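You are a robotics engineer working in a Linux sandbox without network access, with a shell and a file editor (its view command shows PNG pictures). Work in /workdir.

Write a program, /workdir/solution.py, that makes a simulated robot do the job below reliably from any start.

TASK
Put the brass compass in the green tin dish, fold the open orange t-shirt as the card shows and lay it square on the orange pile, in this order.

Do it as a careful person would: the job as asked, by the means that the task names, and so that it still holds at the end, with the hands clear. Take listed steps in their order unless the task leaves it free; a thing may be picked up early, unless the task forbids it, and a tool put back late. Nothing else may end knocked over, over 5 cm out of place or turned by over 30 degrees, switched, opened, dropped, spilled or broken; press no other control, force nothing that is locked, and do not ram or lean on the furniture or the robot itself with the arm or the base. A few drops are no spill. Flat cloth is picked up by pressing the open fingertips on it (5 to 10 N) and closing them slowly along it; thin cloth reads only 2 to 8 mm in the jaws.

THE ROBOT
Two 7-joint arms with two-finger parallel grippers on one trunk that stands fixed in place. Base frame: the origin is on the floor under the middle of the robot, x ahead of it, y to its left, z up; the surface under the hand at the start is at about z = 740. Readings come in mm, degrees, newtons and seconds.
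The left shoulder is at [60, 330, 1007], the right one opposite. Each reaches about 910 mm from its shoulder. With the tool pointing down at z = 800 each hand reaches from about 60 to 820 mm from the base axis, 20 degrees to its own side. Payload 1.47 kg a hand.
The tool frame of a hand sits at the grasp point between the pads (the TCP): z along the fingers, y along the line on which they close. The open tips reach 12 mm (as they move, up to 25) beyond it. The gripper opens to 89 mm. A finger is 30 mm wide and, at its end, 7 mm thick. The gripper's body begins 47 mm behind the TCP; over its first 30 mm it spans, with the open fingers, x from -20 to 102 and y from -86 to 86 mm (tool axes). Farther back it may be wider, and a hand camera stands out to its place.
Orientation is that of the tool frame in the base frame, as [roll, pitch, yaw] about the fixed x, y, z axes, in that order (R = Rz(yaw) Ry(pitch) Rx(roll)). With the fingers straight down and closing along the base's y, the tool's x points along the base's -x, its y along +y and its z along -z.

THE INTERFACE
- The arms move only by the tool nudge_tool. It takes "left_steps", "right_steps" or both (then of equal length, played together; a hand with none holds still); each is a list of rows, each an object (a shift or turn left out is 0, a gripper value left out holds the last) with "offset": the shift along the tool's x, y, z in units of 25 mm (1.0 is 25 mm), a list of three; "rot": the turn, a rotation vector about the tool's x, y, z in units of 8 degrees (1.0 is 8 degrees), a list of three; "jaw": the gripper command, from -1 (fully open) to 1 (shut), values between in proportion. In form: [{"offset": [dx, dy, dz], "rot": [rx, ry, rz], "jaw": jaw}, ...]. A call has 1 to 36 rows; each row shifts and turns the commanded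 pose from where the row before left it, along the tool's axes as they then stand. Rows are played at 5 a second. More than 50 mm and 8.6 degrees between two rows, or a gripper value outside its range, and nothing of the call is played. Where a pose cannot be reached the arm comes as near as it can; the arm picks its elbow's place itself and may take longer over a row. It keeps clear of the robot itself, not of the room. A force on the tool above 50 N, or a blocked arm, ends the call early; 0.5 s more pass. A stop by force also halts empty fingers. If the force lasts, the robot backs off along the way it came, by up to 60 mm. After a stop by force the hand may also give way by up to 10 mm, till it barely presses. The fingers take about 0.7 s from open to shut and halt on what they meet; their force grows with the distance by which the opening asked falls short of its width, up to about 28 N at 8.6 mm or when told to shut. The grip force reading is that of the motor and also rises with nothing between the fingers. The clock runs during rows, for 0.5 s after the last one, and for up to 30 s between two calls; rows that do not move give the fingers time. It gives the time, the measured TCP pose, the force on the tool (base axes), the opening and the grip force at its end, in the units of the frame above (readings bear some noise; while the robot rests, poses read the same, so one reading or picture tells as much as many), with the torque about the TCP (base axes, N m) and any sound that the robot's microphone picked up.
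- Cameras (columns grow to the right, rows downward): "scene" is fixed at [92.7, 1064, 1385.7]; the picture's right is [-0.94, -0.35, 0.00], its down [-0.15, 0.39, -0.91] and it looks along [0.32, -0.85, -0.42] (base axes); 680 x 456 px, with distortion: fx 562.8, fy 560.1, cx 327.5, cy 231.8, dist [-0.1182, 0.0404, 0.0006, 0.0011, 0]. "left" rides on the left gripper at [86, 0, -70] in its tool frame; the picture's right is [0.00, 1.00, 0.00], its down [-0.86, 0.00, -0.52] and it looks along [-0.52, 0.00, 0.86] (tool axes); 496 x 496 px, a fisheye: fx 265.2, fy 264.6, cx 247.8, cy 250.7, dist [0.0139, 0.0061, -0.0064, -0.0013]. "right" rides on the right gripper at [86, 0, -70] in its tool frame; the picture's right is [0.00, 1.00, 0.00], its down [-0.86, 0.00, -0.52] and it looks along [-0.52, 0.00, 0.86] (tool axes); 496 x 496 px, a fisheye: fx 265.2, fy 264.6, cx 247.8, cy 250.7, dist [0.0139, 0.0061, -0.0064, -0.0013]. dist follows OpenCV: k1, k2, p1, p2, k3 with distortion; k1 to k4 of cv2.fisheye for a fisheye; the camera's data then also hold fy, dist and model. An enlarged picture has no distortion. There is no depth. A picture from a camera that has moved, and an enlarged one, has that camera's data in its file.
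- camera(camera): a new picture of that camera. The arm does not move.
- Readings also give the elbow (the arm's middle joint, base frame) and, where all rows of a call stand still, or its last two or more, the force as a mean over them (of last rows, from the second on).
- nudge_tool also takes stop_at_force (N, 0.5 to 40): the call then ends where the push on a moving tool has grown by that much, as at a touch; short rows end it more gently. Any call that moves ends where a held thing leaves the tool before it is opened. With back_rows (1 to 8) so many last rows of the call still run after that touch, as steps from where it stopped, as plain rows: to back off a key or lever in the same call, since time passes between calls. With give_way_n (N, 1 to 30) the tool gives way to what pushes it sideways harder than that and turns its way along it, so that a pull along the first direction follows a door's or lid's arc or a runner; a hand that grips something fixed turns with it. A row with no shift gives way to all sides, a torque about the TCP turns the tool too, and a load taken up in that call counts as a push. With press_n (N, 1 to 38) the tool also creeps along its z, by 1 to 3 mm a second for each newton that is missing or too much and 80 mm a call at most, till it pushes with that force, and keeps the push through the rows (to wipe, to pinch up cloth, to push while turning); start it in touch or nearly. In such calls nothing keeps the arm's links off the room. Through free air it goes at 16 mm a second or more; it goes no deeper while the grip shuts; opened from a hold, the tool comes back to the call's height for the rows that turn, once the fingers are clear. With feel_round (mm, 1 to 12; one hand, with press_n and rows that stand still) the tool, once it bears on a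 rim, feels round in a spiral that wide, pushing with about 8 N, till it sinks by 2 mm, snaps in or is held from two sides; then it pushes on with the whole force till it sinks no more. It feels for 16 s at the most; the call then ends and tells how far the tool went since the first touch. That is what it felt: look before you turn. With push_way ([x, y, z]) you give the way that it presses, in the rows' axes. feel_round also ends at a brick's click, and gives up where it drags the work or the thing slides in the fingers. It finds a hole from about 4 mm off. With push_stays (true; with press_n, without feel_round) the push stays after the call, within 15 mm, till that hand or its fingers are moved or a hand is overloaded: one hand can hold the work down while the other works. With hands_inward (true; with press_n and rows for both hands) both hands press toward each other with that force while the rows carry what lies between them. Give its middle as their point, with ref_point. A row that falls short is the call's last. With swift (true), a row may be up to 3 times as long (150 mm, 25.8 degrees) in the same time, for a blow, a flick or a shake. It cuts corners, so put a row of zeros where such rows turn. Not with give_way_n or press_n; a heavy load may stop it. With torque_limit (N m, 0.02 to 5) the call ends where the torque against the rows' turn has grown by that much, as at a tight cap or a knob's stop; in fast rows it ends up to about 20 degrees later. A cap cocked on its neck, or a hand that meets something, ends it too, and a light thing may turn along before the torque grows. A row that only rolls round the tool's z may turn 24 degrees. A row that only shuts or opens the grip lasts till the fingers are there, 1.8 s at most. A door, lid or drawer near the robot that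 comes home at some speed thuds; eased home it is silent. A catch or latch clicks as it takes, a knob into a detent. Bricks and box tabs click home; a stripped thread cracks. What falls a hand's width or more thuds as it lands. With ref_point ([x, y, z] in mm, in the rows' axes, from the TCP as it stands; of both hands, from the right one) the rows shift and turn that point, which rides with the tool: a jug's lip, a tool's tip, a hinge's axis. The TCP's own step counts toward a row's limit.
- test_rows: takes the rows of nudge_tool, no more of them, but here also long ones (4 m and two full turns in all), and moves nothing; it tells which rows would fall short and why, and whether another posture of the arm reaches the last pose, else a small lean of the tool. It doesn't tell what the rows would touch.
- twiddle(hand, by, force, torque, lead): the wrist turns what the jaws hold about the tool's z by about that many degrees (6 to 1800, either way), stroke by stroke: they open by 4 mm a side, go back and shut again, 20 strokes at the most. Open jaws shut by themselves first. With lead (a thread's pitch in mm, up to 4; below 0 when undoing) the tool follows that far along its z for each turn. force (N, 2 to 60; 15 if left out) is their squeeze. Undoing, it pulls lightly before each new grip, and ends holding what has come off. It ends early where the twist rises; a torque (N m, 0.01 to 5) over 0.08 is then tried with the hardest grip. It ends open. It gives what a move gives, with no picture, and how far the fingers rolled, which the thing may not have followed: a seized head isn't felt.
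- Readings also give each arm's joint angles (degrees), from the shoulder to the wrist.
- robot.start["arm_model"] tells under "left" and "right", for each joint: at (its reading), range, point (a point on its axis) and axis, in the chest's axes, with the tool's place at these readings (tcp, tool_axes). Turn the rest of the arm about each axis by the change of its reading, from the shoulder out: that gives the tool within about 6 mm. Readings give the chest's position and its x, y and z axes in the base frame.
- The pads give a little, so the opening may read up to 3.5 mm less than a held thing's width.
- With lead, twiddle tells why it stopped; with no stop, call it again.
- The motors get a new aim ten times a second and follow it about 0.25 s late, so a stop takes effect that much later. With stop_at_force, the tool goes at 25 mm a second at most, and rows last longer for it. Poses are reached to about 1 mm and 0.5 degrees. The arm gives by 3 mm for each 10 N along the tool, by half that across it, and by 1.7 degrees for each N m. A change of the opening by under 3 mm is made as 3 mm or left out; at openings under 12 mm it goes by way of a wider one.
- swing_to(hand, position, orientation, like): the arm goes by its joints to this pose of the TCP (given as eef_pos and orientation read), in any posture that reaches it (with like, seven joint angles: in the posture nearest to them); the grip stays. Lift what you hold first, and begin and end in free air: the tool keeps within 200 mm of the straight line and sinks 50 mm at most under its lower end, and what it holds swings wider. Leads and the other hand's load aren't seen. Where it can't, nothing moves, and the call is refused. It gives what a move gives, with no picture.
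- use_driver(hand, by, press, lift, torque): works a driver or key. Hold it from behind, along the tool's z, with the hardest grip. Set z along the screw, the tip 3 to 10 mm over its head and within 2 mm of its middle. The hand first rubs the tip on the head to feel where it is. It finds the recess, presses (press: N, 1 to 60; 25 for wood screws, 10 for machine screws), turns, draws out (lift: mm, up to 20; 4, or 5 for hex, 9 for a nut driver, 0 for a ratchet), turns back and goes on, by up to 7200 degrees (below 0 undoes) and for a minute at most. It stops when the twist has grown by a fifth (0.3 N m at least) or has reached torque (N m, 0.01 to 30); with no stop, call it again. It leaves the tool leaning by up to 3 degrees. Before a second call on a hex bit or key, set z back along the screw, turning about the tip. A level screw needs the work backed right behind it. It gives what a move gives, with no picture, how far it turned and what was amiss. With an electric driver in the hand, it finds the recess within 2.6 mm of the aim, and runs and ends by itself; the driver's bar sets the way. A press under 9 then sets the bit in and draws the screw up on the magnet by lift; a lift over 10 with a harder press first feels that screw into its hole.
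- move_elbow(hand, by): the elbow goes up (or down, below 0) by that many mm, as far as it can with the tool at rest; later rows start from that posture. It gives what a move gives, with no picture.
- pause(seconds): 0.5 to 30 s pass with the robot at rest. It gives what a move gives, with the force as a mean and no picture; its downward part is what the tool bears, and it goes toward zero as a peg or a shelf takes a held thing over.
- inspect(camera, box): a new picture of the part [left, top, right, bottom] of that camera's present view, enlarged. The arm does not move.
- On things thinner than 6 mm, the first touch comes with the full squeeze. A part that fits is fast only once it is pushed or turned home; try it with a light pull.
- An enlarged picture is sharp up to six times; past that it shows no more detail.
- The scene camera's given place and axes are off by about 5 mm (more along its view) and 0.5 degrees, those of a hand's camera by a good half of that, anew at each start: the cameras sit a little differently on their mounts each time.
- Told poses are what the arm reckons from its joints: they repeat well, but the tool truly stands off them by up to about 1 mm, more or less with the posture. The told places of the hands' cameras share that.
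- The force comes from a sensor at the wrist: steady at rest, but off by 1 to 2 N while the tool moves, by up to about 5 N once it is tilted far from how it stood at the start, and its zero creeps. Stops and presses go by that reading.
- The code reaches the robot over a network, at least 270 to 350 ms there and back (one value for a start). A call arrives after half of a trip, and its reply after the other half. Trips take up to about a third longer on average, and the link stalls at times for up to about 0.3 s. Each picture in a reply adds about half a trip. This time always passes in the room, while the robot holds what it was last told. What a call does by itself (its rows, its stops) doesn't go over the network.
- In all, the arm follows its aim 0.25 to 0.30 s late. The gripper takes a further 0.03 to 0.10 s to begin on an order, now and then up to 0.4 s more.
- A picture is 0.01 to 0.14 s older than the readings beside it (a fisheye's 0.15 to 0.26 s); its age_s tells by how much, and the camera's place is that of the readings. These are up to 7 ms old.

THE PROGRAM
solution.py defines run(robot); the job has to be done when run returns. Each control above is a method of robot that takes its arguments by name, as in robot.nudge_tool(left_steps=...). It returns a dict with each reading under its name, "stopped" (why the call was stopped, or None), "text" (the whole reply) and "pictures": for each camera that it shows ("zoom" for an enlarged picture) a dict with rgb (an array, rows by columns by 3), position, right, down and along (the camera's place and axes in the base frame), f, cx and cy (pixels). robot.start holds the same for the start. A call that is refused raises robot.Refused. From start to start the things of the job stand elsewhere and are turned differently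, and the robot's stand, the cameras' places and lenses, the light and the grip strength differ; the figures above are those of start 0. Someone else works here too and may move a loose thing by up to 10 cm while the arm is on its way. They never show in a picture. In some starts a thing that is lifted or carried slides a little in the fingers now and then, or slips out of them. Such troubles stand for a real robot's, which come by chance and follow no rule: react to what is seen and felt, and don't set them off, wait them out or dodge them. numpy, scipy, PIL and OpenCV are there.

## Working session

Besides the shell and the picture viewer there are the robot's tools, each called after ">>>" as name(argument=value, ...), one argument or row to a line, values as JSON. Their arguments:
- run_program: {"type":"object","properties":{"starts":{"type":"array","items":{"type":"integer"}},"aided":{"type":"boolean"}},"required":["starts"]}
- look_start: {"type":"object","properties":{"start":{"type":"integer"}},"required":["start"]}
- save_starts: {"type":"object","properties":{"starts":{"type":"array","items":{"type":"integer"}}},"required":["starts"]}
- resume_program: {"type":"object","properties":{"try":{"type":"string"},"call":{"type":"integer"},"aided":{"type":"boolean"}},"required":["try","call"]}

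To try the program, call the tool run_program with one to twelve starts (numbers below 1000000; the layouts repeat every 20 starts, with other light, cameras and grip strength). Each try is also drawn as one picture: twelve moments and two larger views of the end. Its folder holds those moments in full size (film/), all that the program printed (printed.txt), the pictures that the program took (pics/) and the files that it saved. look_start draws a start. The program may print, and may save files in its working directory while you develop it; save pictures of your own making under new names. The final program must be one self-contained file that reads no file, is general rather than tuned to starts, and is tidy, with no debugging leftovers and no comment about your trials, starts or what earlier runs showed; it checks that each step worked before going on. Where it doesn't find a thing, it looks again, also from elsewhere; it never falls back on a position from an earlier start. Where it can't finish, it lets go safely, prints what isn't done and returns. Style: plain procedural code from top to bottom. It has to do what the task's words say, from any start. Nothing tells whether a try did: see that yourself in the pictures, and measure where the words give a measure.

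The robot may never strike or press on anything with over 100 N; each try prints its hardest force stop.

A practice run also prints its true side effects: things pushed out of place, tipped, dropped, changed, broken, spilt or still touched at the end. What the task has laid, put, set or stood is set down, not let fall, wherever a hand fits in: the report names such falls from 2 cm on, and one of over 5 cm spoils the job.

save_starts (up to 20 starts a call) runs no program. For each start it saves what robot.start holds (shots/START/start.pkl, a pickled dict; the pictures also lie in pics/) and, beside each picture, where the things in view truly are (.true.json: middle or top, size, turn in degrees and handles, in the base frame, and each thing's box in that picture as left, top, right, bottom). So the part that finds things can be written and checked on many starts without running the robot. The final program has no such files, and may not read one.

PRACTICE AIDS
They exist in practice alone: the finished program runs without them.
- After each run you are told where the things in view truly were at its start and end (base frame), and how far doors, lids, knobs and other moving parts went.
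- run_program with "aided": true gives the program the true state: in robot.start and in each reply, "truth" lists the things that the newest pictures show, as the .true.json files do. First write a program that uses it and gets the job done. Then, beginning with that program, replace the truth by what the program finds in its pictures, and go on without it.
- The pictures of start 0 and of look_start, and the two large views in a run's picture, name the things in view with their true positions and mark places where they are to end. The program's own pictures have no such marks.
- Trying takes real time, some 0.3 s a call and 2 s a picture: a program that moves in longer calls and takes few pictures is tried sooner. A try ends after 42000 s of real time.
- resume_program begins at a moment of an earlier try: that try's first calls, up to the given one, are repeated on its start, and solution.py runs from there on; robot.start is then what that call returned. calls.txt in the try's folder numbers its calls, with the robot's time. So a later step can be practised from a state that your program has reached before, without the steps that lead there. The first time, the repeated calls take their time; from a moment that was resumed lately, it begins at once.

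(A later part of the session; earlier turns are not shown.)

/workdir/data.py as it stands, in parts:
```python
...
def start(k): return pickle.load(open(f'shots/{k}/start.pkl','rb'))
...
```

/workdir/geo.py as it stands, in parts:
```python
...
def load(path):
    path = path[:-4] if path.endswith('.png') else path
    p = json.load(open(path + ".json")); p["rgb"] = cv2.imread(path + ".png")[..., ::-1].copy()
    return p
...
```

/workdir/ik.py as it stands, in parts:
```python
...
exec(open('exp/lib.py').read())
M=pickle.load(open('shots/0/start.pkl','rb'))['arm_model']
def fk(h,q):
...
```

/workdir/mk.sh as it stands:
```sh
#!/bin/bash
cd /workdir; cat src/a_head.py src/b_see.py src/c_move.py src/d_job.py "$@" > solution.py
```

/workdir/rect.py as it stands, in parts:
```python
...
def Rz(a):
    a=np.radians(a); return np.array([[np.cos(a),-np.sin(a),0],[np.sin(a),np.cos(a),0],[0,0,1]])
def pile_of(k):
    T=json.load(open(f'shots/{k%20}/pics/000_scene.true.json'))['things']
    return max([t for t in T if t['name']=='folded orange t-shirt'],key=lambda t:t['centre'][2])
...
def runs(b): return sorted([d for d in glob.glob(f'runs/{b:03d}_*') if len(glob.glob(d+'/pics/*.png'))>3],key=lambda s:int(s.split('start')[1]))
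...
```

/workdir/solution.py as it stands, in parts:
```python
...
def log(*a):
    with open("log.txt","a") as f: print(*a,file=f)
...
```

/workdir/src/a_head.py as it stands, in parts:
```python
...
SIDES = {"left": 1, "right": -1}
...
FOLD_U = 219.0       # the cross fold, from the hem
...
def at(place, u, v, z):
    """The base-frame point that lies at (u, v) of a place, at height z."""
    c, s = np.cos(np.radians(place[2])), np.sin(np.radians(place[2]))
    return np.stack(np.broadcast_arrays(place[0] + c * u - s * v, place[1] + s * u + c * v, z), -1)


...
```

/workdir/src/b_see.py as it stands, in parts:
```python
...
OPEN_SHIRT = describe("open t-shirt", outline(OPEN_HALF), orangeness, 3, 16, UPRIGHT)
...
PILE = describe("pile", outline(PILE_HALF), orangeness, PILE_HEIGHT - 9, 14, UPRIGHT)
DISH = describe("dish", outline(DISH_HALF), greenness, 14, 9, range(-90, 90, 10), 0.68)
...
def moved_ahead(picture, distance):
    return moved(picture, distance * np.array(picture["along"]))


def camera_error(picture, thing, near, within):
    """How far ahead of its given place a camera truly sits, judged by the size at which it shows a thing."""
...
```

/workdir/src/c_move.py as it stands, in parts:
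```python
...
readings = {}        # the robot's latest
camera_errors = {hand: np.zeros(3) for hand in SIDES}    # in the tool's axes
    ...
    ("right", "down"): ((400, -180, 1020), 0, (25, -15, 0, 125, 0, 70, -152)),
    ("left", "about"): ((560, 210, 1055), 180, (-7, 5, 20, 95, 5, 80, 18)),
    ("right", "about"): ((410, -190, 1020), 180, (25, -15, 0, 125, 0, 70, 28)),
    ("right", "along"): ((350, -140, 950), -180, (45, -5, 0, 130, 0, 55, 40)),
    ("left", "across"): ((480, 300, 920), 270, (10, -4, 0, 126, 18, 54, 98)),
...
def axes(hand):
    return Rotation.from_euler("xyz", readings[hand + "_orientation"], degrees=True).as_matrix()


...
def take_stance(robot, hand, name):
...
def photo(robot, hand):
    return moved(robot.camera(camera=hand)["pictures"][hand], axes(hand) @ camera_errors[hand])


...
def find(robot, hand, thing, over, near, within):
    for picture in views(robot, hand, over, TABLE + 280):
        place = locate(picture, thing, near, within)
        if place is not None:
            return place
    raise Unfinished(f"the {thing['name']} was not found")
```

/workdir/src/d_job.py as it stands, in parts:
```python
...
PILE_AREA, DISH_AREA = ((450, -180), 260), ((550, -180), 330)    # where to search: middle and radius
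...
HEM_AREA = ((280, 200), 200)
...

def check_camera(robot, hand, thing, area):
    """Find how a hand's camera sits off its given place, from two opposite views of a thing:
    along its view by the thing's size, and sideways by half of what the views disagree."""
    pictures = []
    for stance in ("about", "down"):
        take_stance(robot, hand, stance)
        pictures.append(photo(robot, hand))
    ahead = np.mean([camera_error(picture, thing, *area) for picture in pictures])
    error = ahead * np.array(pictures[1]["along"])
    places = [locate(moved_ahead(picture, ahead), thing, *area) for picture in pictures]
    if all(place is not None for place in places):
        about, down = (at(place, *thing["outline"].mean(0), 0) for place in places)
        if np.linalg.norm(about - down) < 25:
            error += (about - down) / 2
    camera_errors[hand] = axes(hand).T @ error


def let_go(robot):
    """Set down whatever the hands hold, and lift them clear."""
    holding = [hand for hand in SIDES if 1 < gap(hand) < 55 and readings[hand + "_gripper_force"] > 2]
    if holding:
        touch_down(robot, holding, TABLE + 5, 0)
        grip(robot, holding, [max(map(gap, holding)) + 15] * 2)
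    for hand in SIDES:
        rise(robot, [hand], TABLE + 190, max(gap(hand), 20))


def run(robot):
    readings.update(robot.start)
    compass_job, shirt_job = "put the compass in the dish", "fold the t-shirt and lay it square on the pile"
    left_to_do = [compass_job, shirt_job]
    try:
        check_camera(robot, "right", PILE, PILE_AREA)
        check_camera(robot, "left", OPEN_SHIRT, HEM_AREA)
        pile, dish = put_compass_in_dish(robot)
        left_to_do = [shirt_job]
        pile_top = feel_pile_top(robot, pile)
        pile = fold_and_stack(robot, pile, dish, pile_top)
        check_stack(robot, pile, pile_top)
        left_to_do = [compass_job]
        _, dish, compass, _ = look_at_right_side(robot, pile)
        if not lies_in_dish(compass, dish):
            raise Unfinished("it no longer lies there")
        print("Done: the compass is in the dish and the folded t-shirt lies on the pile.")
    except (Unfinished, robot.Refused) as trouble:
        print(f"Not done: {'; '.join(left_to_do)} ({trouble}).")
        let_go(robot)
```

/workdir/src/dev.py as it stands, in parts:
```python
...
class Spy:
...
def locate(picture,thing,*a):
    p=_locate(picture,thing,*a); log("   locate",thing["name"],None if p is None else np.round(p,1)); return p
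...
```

>>> run_program(
  starts=[184,185,186,187,188,189,190,191,192,193,194,195],
  aided=true,
)

```text
start 184: the program ran to its end; ended at 32 s after 13 calls; force stops 0; side effects: none; picture: runs/037_start184/film.png
truly, at the start (base frame, mm): brass compass middle [378.0, -116.0, 791.0], turned -68.0 degrees; compass dish top [597.0, -225.0, 744.0], turned -96.0 degrees; orange t-shirt middle [455.0, 203.0, 742.0], its own corners (two of the hem, then the upper outer ends) [[206.0, 342.0, 742.0], [244.0, 12.0, 742.0], [597.0, -35.0, 743.0], [541.0, 466.0, 743.0]], the middle of its top edge [657.0, 226.0, 742.0], 100% lying open; folded orange t-shirt middle [383.0, -121.0, 771.0], turned -92.0 degrees; folded orange t-shirt middle [393.0, -119.0, 750.0], turned -94.0 degrees; green tin dish middle [597.0, -225.0, 750.0], turned -96.0 degrees; folding card middle [785.0, -139.0, 873.0], turned -95.0 degrees
truly, at the end (base frame, mm): brass compass middle [378.0, -116.0, 791.0], turned -68.0 degrees; compass dish top [597.0, -225.0, 744.0], turned -96.0 degrees; orange t-shirt middle [455.0, 203.0, 742.0], its own corners (two of the hem, then the upper outer ends) [[206.0, 342.0, 742.0], [244.0, 12.0, 742.0], [597.0, -35.0, 743.0], [541.0, 466.0, 743.0]], the middle of its top edge [657.0, 226.0, 742.0], 100% lying open; folded orange t-shirt middle [383.0, -121.0, 771.0], turned -92.0 degrees; folded orange t-shirt middle [393.0, -119.0, 750.0], turned -94.0 degrees; green tin dish middle [597.0, -225.0, 750.0], turned -96.0 degrees

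start 185: the program ran to its end; ended at 33 s after 13 calls; force stops 0; side effects: none; picture: runs/037_start185/film.png
truly, at the start (base frame, mm): brass compass middle [394.0, -259.0, 791.0], turned -59.0 degrees; compass dish top [669.0, -198.0, 744.0], turned -97.0 degrees; orange t-shirt middle [521.0, 166.0, 742.0], its own corners (two of the hem, then the upper outer ends) [[271.0, 303.0, 742.0], [312.0, -28.0, 742.0], [666.0, -71.0, 743.0], [604.0, 431.0, 743.0]], the middle of its top edge [722.0, 191.0, 742.0], 100% lying open; folded orange t-shirt middle [399.0, -263.0, 771.0], turned -83.0 degrees; folded orange t-shirt middle [411.0, -254.0, 750.0], turned -86.0 degrees; green tin dish middle [669.0, -198.0, 750.0], turned -97.0 degrees
truly, at the end (base frame, mm): brass compass middle [394.0, -259.0, 791.0], turned -59.0 degrees; compass dish top [669.0, -198.0, 744.0], turned -97.0 degrees; orange t-shirt middle [521.0, 166.0, 742.0], its own corners (two of the hem, then the upper outer ends) [[271.0, 303.0, 742.0], [312.0, -28.0, 742.0], [666.0, -71.0, 743.0], [604.0, 431.0, 743.0]], the middle of its top edge [722.0, 191.0, 742.0], 100% lying open; folded orange t-shirt middle [399.0, -263.0, 771.0], turned -83.0 degrees; folded orange t-shirt middle [411.0, -254.0, 750.0], turned -86.0 degrees

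start 186: the program ran to its end; ended at 33 s after 13 calls; force stops 0; side effects: none; picture: runs/037_start186/film.png
truly, at the start (base frame, mm): brass compass middle [380.0, -146.0, 791.0], turned -69.0 degrees; compass dish top [597.0, -192.0, 744.0], turned -101.0 degrees; orange t-shirt middle [471.0, 216.0, 742.0], its own corners (two of the hem, then the upper outer ends) [[221.0, 353.0, 742.0], [262.0, 22.0, 742.0], [616.0, -21.0, 743.0], [554.0, 480.0, 743.0]], the middle of its top edge [672.0, 240.0, 742.0], 100% lying open; folded orange t-shirt middle [384.0, -151.0, 771.0], turned -93.0 degrees; green tin dish middle [597.0, -192.0, 750.0], turned -101.0 degrees; folded orange t-shirt middle [394.0, -150.0, 750.0], turned -95.0 degrees; folding card middle [771.0, -163.0, 873.0], turned -90.0 degrees
truly, at the end (base frame, mm): brass compass middle [380.0, -146.0, 791.0], turned -69.0 degrees; compass dish top [597.0, -192.0, 744.0], turned -101.0 degrees; orange t-shirt middle [471.0, 216.0, 742.0], its own corners (two of the hem, then the upper outer ends) [[221.0, 353.0, 742.0], [262.0, 22.0, 742.0], [616.0, -21.0, 743.0], [554.0, 480.0, 743.0]], the middle of its top edge [672.0, 240.0, 742.0], 100% lying open; folded orange t-shirt middle [384.0, -151.0, 771.0], turned -93.0 degrees; folded orange t-shirt middle [394.0, -150.0, 750.0], turned -95.0 degrees; green tin dish middle [597.0, -192.0, 750.0], turned -101.0 degrees

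start 187: the program ran to its end; ended at 33 s after 13 calls; force stops 0; side effects: none; picture: runs/037_start187/film.png
truly, at the start (base frame, mm): brass compass middle [398.0, -258.0, 791.0], turned -60.0 degrees; compass dish top [628.0, -244.0, 744.0], turned -96.0 degrees; orange t-shirt middle [521.0, 166.0, 742.0], its own corners (two of the hem, then the upper outer ends) [[271.0, 303.0, 742.0], [312.0, -28.0, 742.0], [666.0, -71.0, 743.0], [604.0, 431.0, 743.0]], the middle of its top edge [722.0, 191.0, 742.0], 100% lying open; folded orange t-shirt middle [403.0, -262.0, 771.0], turned -84.0 degrees; folded orange t-shirt middle [415.0, -254.0, 750.0], turned -86.0 degrees; green tin dish middle [628.0, -244.0, 750.0], turned -96.0 degrees
truly, at the end (base frame, mm): brass compass middle [398.0, -258.0, 791.0], turned -60.0 degrees; compass dish top [628.0, -244.0, 744.0], turned -96.0 degrees; orange t-shirt middle [521.0, 166.0, 742.0], its own corners (two of the hem, then the upper outer ends) [[271.0, 303.0, 742.0], [312.0, -28.0, 742.0], [666.0, -71.0, 743.0], [604.0, 431.0, 743.0]], the middle of its top edge [722.0, 191.0, 742.0], 100% lying open; folded orange t-shirt middle [403.0, -262.0, 771.0], turned -84.0 degrees; folded orange t-shirt middle [415.0, -254.0, 750.0], turned -86.0 degrees; green tin dish middle [628.0, -244.0, 750.0], turned -96.0 degrees

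start 188: the program ran to its end; ended at 32 s after 13 calls; force stops 0; side effects: none; picture: runs/037_start188/film.png
truly, at the start (base frame, mm): brass compass middle [420.0, -151.0, 791.0], turned -76.0 degrees; compass dish top [650.0, -165.0, 744.0], turned -89.0 degrees; orange t-shirt middle [521.0, 216.0, 742.0], its own corners (two of the hem, then the upper outer ends) [[271.0, 353.0, 742.0], [312.0, 22.0, 742.0], [666.0, -21.0, 743.0], [604.0, 481.0, 743.0]], the middle of its top edge [722.0, 241.0, 742.0], 100% lying open; green tin dish middle [650.0, -165.0, 750.0], turned -89.0 degrees; folding card middle [822.0, -98.0, 873.0], turned -90.0 degrees; folded orange t-shirt middle [424.0, -157.0, 771.0], turned -100.0 degrees; folded orange t-shirt middle [433.0, -159.0, 750.0], turned -102.0 degrees
truly, at the end (base frame, mm): brass compass middle [420.0, -151.0, 791.0], turned -76.0 degrees; compass dish top [650.0, -165.0, 744.0], turned -89.0 degrees; orange t-shirt middle [521.0, 216.0, 742.0], its own corners (two of the hem, then the upper outer ends) [[271.0, 353.0, 742.0], [312.0, 22.0, 742.0], [666.0, -21.0, 743.0], [604.0, 481.0, 743.0]], the middle of its top edge [722.0, 241.0, 742.0], 100% lying open; folded orange t-shirt middle [424.0, -157.0, 771.0], turned -100.0 degrees; folded orange t-shirt middle [433.0, -159.0, 750.0], turned -102.0 degrees; green tin dish middle [650.0, -165.0, 750.0], turned -89.0 degrees

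start 189: the program ran to its end; ended at 33 s after 13 calls; force stops 0; side effects: none; picture: runs/037_start189/film.png
truly, at the start (base frame, mm): brass compass middle [380.0, -172.0, 791.0], turned -67.0 degrees; compass dish top [598.0, -186.0, 744.0], turned -85.0 degrees; orange t-shirt middle [471.0, 216.0, 742.0], its own corners (two of the hem, then the upper outer ends) [[221.0, 353.0, 742.0], [262.0, 22.0, 742.0], [616.0, -21.0, 743.0], [554.0, 480.0, 743.0]], the middle of its top edge [672.0, 241.0, 742.0], 100% lying open; folded orange t-shirt middle [385.0, -177.0, 771.0], turned -91.0 degrees; folded orange t-shirt middle [395.0, -175.0, 750.0], turned -93.0 degrees; green tin dish middle [598.0, -186.0, 750.0], turned -85.0 degrees; folding card middle [779.0, -138.0, 873.0], turned -91.0 degrees
truly, at the end (base frame, mm): brass compass middle [380.0, -172.0, 791.0], turned -67.0 degrees; compass dish top [598.0, -186.0, 744.0], turned -85.0 degrees; orange t-shirt middle [471.0, 216.0, 742.0], its own corners (two of the hem, then the upper outer ends) [[221.0, 353.0, 742.0], [262.0, 22.0, 742.0], [616.0, -21.0, 743.0], [554.0, 480.0, 743.0]], the middle of its top edge [672.0, 241.0, 742.0], 100% lying open; folded orange t-shirt middle [385.0, -177.0, 771.0], turned -91.0 degrees; folded orange t-shirt middle [395.0, -175.0, 750.0], turned -93.0 degrees; green tin dish middle [598.0, -186.0, 750.0], turned -85.0 degrees

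start 190: the program ran to its end; ended at 32 s after 13 calls; force stops 0; side effects: none; picture: runs/037_start190/film.png
truly, at the start (base frame, mm): brass compass middle [366.0, -224.0, 791.0], turned -50.0 degrees; compass dish top [595.0, -183.0, 744.0], turned -100.0 degrees; orange t-shirt middle [455.0, 223.0, 742.0], its own corners (two of the hem, then the upper outer ends) [[204.0, 359.0, 742.0], [246.0, 29.0, 742.0], [601.0, -13.0, 743.0], [537.0, 488.0, 743.0]], the middle of its top edge [656.0, 248.0, 742.0], 100% lying open; folded orange t-shirt middle [371.0, -227.0, 771.0], turned -74.0 degrees; folded orange t-shirt middle [381.0, -216.0, 750.0], turned -77.0 degrees; green tin dish middle [595.0, -183.0, 750.0], turned -100.0 degrees; folding card middle [784.0, -115.0, 873.0], turned -89.0 degrees
truly, at the end (base frame, mm): brass compass middle [366.0, -224.0, 791.0], turned -50.0 degrees; compass dish top [595.0, -183.0, 744.0], turned -100.0 degrees; orange t-shirt middle [455.0, 223.0, 742.0], its own corners (two of the hem, then the upper outer ends) [[204.0, 359.0, 742.0], [246.0, 29.0, 742.0], [601.0, -13.0, 743.0], [537.0, 488.0, 743.0]], the middle of its top edge [656.0, 248.0, 742.0], 100% lying open; folded orange t-shirt middle [371.0, -227.0, 771.0], turned -74.0 degrees; folded orange t-shirt middle [381.0, -216.0, 750.0], turned -77.0 degrees; green tin dish middle [595.0, -183.0, 750.0], turned -100.0 degrees

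start 191: the program ran to its end; ended at 33 s after 13 calls; force stops 0; side effects: none; picture: runs/037_start191/film.png
truly, at the start (base frame, mm): brass compass middle [405.0, -257.0, 791.0], turned -62.0 degrees; compass dish top [631.0, -222.0, 744.0], turned -78.0 degrees; orange t-shirt middle [521.0, 216.0, 742.0], its own corners (two of the hem, then the upper outer ends) [[271.0, 353.0, 742.0], [312.0, 22.0, 742.0], [666.0, -21.0, 743.0], [604.0, 481.0, 743.0]], the middle of its top edge [722.0, 241.0, 742.0], 100% lying open; folded orange t-shirt middle [410.0, -261.0, 771.0], turned -86.0 degrees; folded orange t-shirt middle [422.0, -255.0, 750.0], turned -89.0 degrees; green tin dish middle [631.0, -222.0, 750.0], turned -78.0 degrees
truly, at the end (base frame, mm): brass compass middle [405.0, -257.0, 791.0], turned -62.0 degrees; compass dish top [631.0, -222.0, 744.0], turned -78.0 degrees; orange t-shirt middle [521.0, 216.0, 742.0], its own corners (two of the hem, then the upper outer ends) [[271.0, 353.0, 742.0], [312.0, 22.0, 742.0], [666.0, -21.0, 743.0], [604.0, 481.0, 743.0]], the middle of its top edge [722.0, 241.0, 742.0], 100% lying open; folded orange t-shirt middle [410.0, -261.0, 771.0], turned -86.0 degrees; folded orange t-shirt middle [422.0, -255.0, 750.0], turned -89.0 degrees; green tin dish middle [631.0, -222.0, 750.0], turned -78.0 degrees

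start 192: the program ran to its end; ended at 33 s after 13 calls; force stops 0; side effects: none; picture: runs/037_start192/film.png
truly, at the start (base frame, mm): brass compass middle [363.0, -168.0, 791.0], turned -82.0 degrees; compass dish top [604.0, -73.0, 744.0], turned -71.0 degrees; orange t-shirt middle [471.0, 266.0, 742.0], its own corners (two of the hem, then the upper outer ends) [[221.0, 403.0, 742.0], [262.0, 72.0, 742.0], [616.0, 29.0, 743.0], [554.0, 530.0, 743.0]], the middle of its top edge [672.0, 290.0, 742.0], 100% lying open; folded orange t-shirt middle [366.0, -174.0, 771.0], turned -106.0 degrees; folded orange t-shirt middle [376.0, -173.0, 750.0], turned -108.0 degrees; green tin dish middle [604.0, -73.0, 750.0], turned -71.0 degrees; folding card middle [794.0, -1.0, 873.0], turned -87.0 degrees
truly, at the end (base frame, mm): brass compass middle [363.0, -168.0, 791.0], turned -82.0 degrees; compass dish top [604.0, -73.0, 744.0], turned -71.0 degrees; orange t-shirt middle [471.0, 266.0, 742.0], its own corners (two of the hem, then the upper outer ends) [[221.0, 403.0, 742.0], [262.0, 72.0, 742.0], [616.0, 29.0, 743.0], [554.0, 530.0, 743.0]], the middle of its top edge [672.0, 290.0, 742.0], 100% lying open; folded orange t-shirt middle [366.0, -174.0, 771.0], turned -106.0 degrees; folded orange t-shirt middle [376.0, -173.0, 750.0], turned -108.0 degrees; green tin dish middle [604.0, -73.0, 750.0], turned -71.0 degrees

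start 193: the program ran to its end; ended at 32 s after 13 calls; force stops 0; side effects: none; picture: runs/037_start193/film.png
truly, at the start (base frame, mm): brass compass middle [422.0, -116.0, 791.0], turned -86.0 degrees; compass dish top [644.0, -216.0, 744.0], turned -84.0 degrees; orange t-shirt middle [521.0, 266.0, 742.0], its own corners (two of the hem, then the upper outer ends) [[271.0, 403.0, 742.0], [311.0, 72.0, 742.0], [666.0, 29.0, 743.0], [604.0, 531.0, 743.0]], the middle of its top edge [722.0, 291.0, 742.0], 100% lying open; folded orange t-shirt middle [425.0, -122.0, 771.0], turned -110.0 degrees; folded orange t-shirt middle [434.0, -119.0, 750.0], turned -113.0 degrees; green tin dish middle [644.0, -216.0, 750.0], turned -84.0 degrees; folding card middle [826.0, -103.0, 873.0], turned -89.0 degrees
truly, at the end (base frame, mm): brass compass middle [422.0, -116.0, 791.0], turned -86.0 degrees; compass dish top [644.0, -216.0, 744.0], turned -84.0 degrees; orange t-shirt middle [521.0, 266.0, 742.0], its own corners (two of the hem, then the upper outer ends) [[271.0, 403.0, 742.0], [311.0, 72.0, 742.0], [666.0, 29.0, 743.0], [604.0, 531.0, 743.0]], the middle of its top edge [722.0, 291.0, 742.0], 100% lying open; folded orange t-shirt middle [425.0, -122.0, 771.0], turned -110.0 degrees; folded orange t-shirt middle [434.0, -119.0, 750.0], turned -113.0 degrees; green tin dish middle [644.0, -216.0, 750.0], turned -84.0 degrees

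start 194: the program ran to its end; ended at 34 s after 13 calls; force stops 0; side effects: none; picture: runs/037_start194/film.png
truly, at the start (base frame, mm): brass compass middle [344.0, -270.0, 791.0], turned -66.0 degrees; compass dish top [600.0, -254.0, 744.0], turned -98.0 degrees; orange t-shirt middle [471.0, 166.0, 742.0], its own corners (two of the hem, then the upper outer ends) [[221.0, 303.0, 742.0], [262.0, -28.0, 742.0], [616.0, -71.0, 743.0], [554.0, 430.0, 743.0]], the middle of its top edge [672.0, 190.0, 742.0], 100% lying open; folded orange t-shirt middle [349.0, -275.0, 771.0], turned -89.0 degrees; folded orange t-shirt middle [359.0, -272.0, 750.0], turned -92.0 degrees; green tin dish middle [600.0, -254.0, 750.0], turned -98.0 degrees; folding card middle [793.0, -131.0, 873.0], turned -91.0 degrees
truly, at the end (base frame, mm): brass compass middle [344.0, -270.0, 791.0], turned -66.0 degrees; compass dish top [600.0, -254.0, 744.0], turned -98.0 degrees; orange t-shirt middle [471.0, 166.0, 742.0], its own corners (two of the hem, then the upper outer ends) [[221.0, 303.0, 742.0], [262.0, -28.0, 742.0], [616.0, -71.0, 743.0], [554.0, 430.0, 743.0]], the middle of its top edge [672.0, 190.0, 742.0], 100% lying open; folded orange t-shirt middle [349.0, -275.0, 771.0], turned -89.0 degrees; folded orange t-shirt middle [359.0, -272.0, 750.0], turned -92.0 degrees; green tin dish middle [600.0, -254.0, 750.0], turned -98.0 degrees

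start 195: the program ran to its end; ended at 32 s after 13 calls; force stops 0; side effects: none; picture: runs/037_start195/film.png
truly, at the start (base frame, mm): brass compass middle [350.0, -144.0, 791.0], turned -60.0 degrees; compass dish top [571.0, -126.0, 744.0], turned -91.0 degrees; orange t-shirt middle [471.0, 266.0, 742.0], its own corners (two of the hem, then the upper outer ends) [[221.0, 403.0, 742.0], [262.0, 72.0, 742.0], [616.0, 29.0, 743.0], [554.0, 530.0, 743.0]], the middle of its top edge [672.0, 290.0, 742.0], 100% lying open; folded orange t-shirt middle [356.0, -149.0, 771.0], turned -84.0 degrees; folded orange t-shirt middle [367.0, -140.0, 750.0], turned -86.0 degrees; green tin dish middle [571.0, -126.0, 750.0], turned -91.0 degrees; folding card middle [785.0, -31.0, 873.0], turned -87.0 degrees
truly, at the end (base frame, mm): brass compass middle [350.0, -144.0, 791.0], turned -60.0 degrees; compass dish top [571.0, -126.0, 744.0], turned -91.0 degrees; orange t-shirt middle [471.0, 266.0, 742.0], its own corners (two of the hem, then the upper outer ends) [[221.0, 403.0, 742.0], [262.0, 72.0, 742.0], [616.0, 29.0, 743.0], [554.0, 530.0, 743.0]], the middle of its top edge [672.0, 290.0, 742.0], 100% lying open; folded orange t-shirt middle [356.0, -149.0, 771.0], turned -84.0 degrees; folded orange t-shirt middle [367.0, -140.0, 750.0], turned -86.0 degrees; green tin dish middle [571.0, -126.0, 750.0], turned -91.0 degrees
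```

```bash
cd /workdir; cp old/solution_027.py solution.py; cat > t28.py <<'E'
import re,sys
from rect import *
R=[]
for d in runs(int(sys.argv[1])):
    k=int(d.split('start')[1]); t=pile_of(k); L=open(d+'/log.txt').read()
    T=json.load(open(f'shots/{k%20}/pics/000_scene.true.json'))['things']
    S=[x for x in T if x['name']=='orange t-shirt'][0]; D=[x for x in T if x['name']=='green tin dish'][0]
    c=np.array(S['own_corners']); hem=(c[0]+c[1])[:2]/2; ax=np.array(S['neck'][:2])-hem; yaw=np.degrees(np.arctan2(ax[1],ax[0]))
    get=lambda n:[np.array(x.split(),float) for x in re.findall(r'locate '+n+r' \[(.*?)\]',L)]
    P=get('pile'); O=get('open t-shirt'); X=get('dish')
    f=lambda p:(p[:2]-t['centre'][:2])@Rz(t['yaw']+90)[:2,:2]
    h=lambda p:(p[:2]+Rz(p[2])[:2,0]*220-hem)@Rz(yaw)[:2,:2]-[220,0]
    R.append(np.r_[f(P[1]),f(P[2]),f(P[3]),h(O[1]),h(O[2]),X[0][:2]-D['centre'][:2]]); print(k,np.round(R[-1],1),L.count('None'),L.count('REFUSED'),re.findall('CAMERA (.*)',L))
R=np.array(R); print('pile before, after, across | shirt before, after | dish'); print(R.mean(0).round(1)); print(R.std(0).round(1))
E
python -c "
import numpy as np,sys; np.set_printoptions(linewidth=200,suppress=True); sys.argv=['',37]; exec(open('t28.py').read())"; head -12 runs/037_start184/log.txt | cut -c1-200
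```

```text
184 [-1.5  0.8  3.5  0.9  0.7  2.6  2.7 -2.3  0.8  0.4  0.8 -1. ] 0 0 ['right -5.6 -0.1 0.8', 'left -1.4 2.4 6.0']
185 [ 3.3  5.5  2.5  1.9 -0.3  2.8  3.3  1.2  1.5  0.1  0.6 -1.2] 0 0 ['right -3.5 -3.6 6.0', 'left 2.7 -1.6 -1.7']
186 [ 1.3 -0.1  3.  -0.2  1.2  1.7 -1.2  0.8  0.6  1.1  1.4 -0.5] 0 0 ['right -1.8 -0.2 0.0', 'left -0.3 0.6 -2.6']
187 [ 1.6  3.2  3.2  1.3  0.6  2.6 -0.4 -4.4  1.3 -1.2 -1.1 -1.2] 0 0 ['right -5.1 -1.8 6.0', 'left -7.0 3.2 9.4']
188 [-2.3 -0.8  1.4  1.8  0.8  3.2  1.2  1.3  1.3  0.9  2.4  1.2] 0 0 ['right -3.2 1.9 -1.7', 'left 1.5 -0.5 -2.6']
189 [-1.9  2.2  1.6  0.2  0.2  1.7 -4.3  0.5  0.3  0.2  1.5 -1.5] 0 0 ['right -4.4 -2.1 1.7', 'left -4.1 0.3 -0.9']
190 [-1.1  3.8  1.7  0.4 -0.9  1.6 -3.4 -4.1  2.5 -1.5 -0.5 -1. ] 0 0 ['right -2.5 -2.5 -1.7', 'left -4.5 3.2 -1.7']
191 [ 3.1  1.6  2.4  2.6  0.7  4.2 -1.1 -0.4  0.8 -0.2 -1.2 -1.1] 0 0 ['right -0.5 0.9 2.6', 'left -2.3 0.4 0.9']
192 [ 3.1  2.3  2.  -0.1  0.4  1.2  3.4  1.   1.  -0.9  0.  -0.2] 0 0 ['right -0.4 -1.8 3.4', 'left 0.5 -2.2 2.6']
193 [ 3.6  5.4  2.6  2.4  1.3  4.5  0.6 -1.1  1.6 -0.2  5.2 -0.1] 0 0 ['right -1.1 -2.5 5.1', 'left 0.3 0.7 -1.7']
194 [ 2.2  1.4  5.8  3.4  1.3  4.3  4.2  0.4  1.9  0.4 -0.2 -0.9] 0 0 ['right -5.5 2.1 2.6', 'left 4.8 -0.0 -4.3']
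195 [-1.6  1.3  3.  -0.2 -0.1  1.4 -2.4  0.3  2.  -0.6  3.1 -1.1] 0 0 ['right -3.6 -0.9 -1.7', 'left -1.9 -0.5 -4.3']
pile before, after, across | shirt before, after | dish
[ 0.8  2.2  2.7  1.2  0.5  2.6  0.2 -0.6  1.3 -0.1  1.  -0.7]
[2.2 1.9 1.1 1.2 0.6 1.1 2.7 1.9 0.6 0.8 1.8 0.7]
1 check_camera/check_camera/take_stance t=4.1 real=12 | l [548 217 975] [-180    0 -180] F[0 0 0] gap 88.8 g 0 | r [ 410 -190 1045] [-180    0    0] F[0 0 0] gap 88.8 g 0
2 check_camera/check_camera/photo camera {'camera': 'right'}
3 check_camera/check_camera/take_stance t=9.2 real=31 | l [548 217 975] [-180    0 -180] F[0 0 0] gap 88.8 g 0 | r [ 400 -180 1045] [ 180    0 -180] F[0 0 0] gap 88.8 g 0
4 check_camera/check_camera/photo camera {'camera': 'right'}
   locate pile [ 391.8 -120.3   -1.7]
   locate pile [ 381.5 -120.1   -1.4]
   CAMERA right -5.6 -0.1 0.8
5 check_camera/check_camera/take_stance t=15.0 real=61 | l [ 560  210 1080] [180   0   0] F[0 0 0] gap 88.8 g 0 | r [ 400 -180 1045] [180   0 180] F[0 0 0] gap 88.8 g 0
6 check_camera/check_camera/photo camera {'camera': 'left'}
7 check_camera/check_camera/take_stance t=20.1 real=80 | l [ 420  200 1080] [ 180    0 -180] F[0 0 0] gap 88.8 g 0 | r [ 400 -180 1045] [180   0 180] F[0 0 0] gap 88.8 g 0
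8 check_camera/check_camera/photo camera {'camera': 'left'}
   locate open t-shirt [223.4 181.8   6. ]
```

```bash
cd /workdir; python - <<'E'
import pickle
s=pickle.load(open('shots/0/start.pkl','rb'))
for h in('left','right'):
    m=s['arm_model'][h]; print(h,[j['range'] for j in (m['joints'] if 'joints' in m else m)] )
def sub(f,a,b):
    s=open(f).read(); assert s.count(a)==1,(f,a,s.count(a)); open(f,'w').write(s.replace(a,b))
sub('src/c_move.py','''    ("left", "about"): ((560, 210, 1055), 180, (-7, 5, 20, 95, 5, 80, 18)),
    ("right", "about"): ((410, -190, 1020), 180, (25, -15, 0, 125, 0, 70, 28)),
''','''    ("left", "looking back"): ((560, 320, 1055), 180, (0, 5, 10, 95, 0, 80, 10)),
    ("right", "looking back"): ((520, 10, 1055), 180, (38, 20, 0, 80, 0, 80, 38)),
    ("left", "looking ahead"): ((420, 320, 1055), 0, (-15, -15, 10, 120, 0, 76, -165)),
    ("right", "looking ahead"): ((420, 10, 1055), 0, (44, 0, 0, 100, 0, 80, -136)),
''')
s=open('src/d_job.py').read(); i=s.index('def check_camera'); j=s.index('def let_go')
s=s[:i]+'''def check_camera(robot, hand):
    """Find how a hand's camera sits off its given place, from two opposite views of the open shirt:
    along its view by the shirt's size, and sideways by half of what the views disagree."""
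    pictures = []
    for stance in ("looking back", "looking ahead"):
        take_stance(robot, hand, stance)
        pictures.append(photo(robot, hand))
    ahead = np.mean([camera_error(picture, OPEN_SHIRT, *HEM_AREA) for picture in pictures])
    error = ahead * np.array(pictures[-1]["along"])
    places = [locate(moved_ahead(picture, ahead), OPEN_SHIRT, *HEM_AREA) for picture in pictures]
    if all(place is not None for place in places):
        disagreement = at(places[0], FOLD_U, 0, 0) - at(places[1], FOLD_U, 0, 0)
        if np.linalg.norm(disagreement) < 25:
            error += disagreement / 2
    camera_errors[hand] = axes(hand).T @ error


'''+s[j:]
open('src/d_job.py','w').write(s)
sub('src/d_job.py','''        check_camera(robot, "right", PILE, PILE_AREA)
        check_camera(robot, "left", OPEN_SHIRT, HEM_AREA)
''','''        check_camera(robot, "left")
        check_camera(robot, "right")
        take_stance(robot, "right", "down")
        take_stance(robot, "left", "down")
''')
E
cat > exp/k1.py <<'E'


def run(robot):
    robot=Spy(robot); readings.update(robot.start)
    for h in SIDES: check_camera(robot,h); log("   J",np.round(readings[h+"_joint angles"]))
    take_stance(robot,"right","down"); take_stance(robot,"left","down")
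    log("   AFTER"); locate(photo(robot,"left"),OPEN_SHIRT,*HEM_AREA); p=photo(robot,"right"); pile=locate(p,PILE,*PILE_AREA); dish=locate(p,DISH,*DISH_AREA)
    take_stance(robot,"right","across"); find(robot,"right",PILE,at(pile,-60,86,0),pile,125)
E
./mk.sh src/dev.py exp/k1.py; sed -i 's/R.append(np.r_\[f(P\[1\]),f(P\[2\]),f(P\[3\]),h(O\[1\]),h(O\[2\])/R.append(np.r_[h(O[3]),f(P[0]),f(P[1]),h(O[1]),h(O[4])/' t28.py
```

```text
Traceback (most recent call last):
  File "<stdin>", line 4, in <module>
TypeError: string indices must be integers, not 'str'
```

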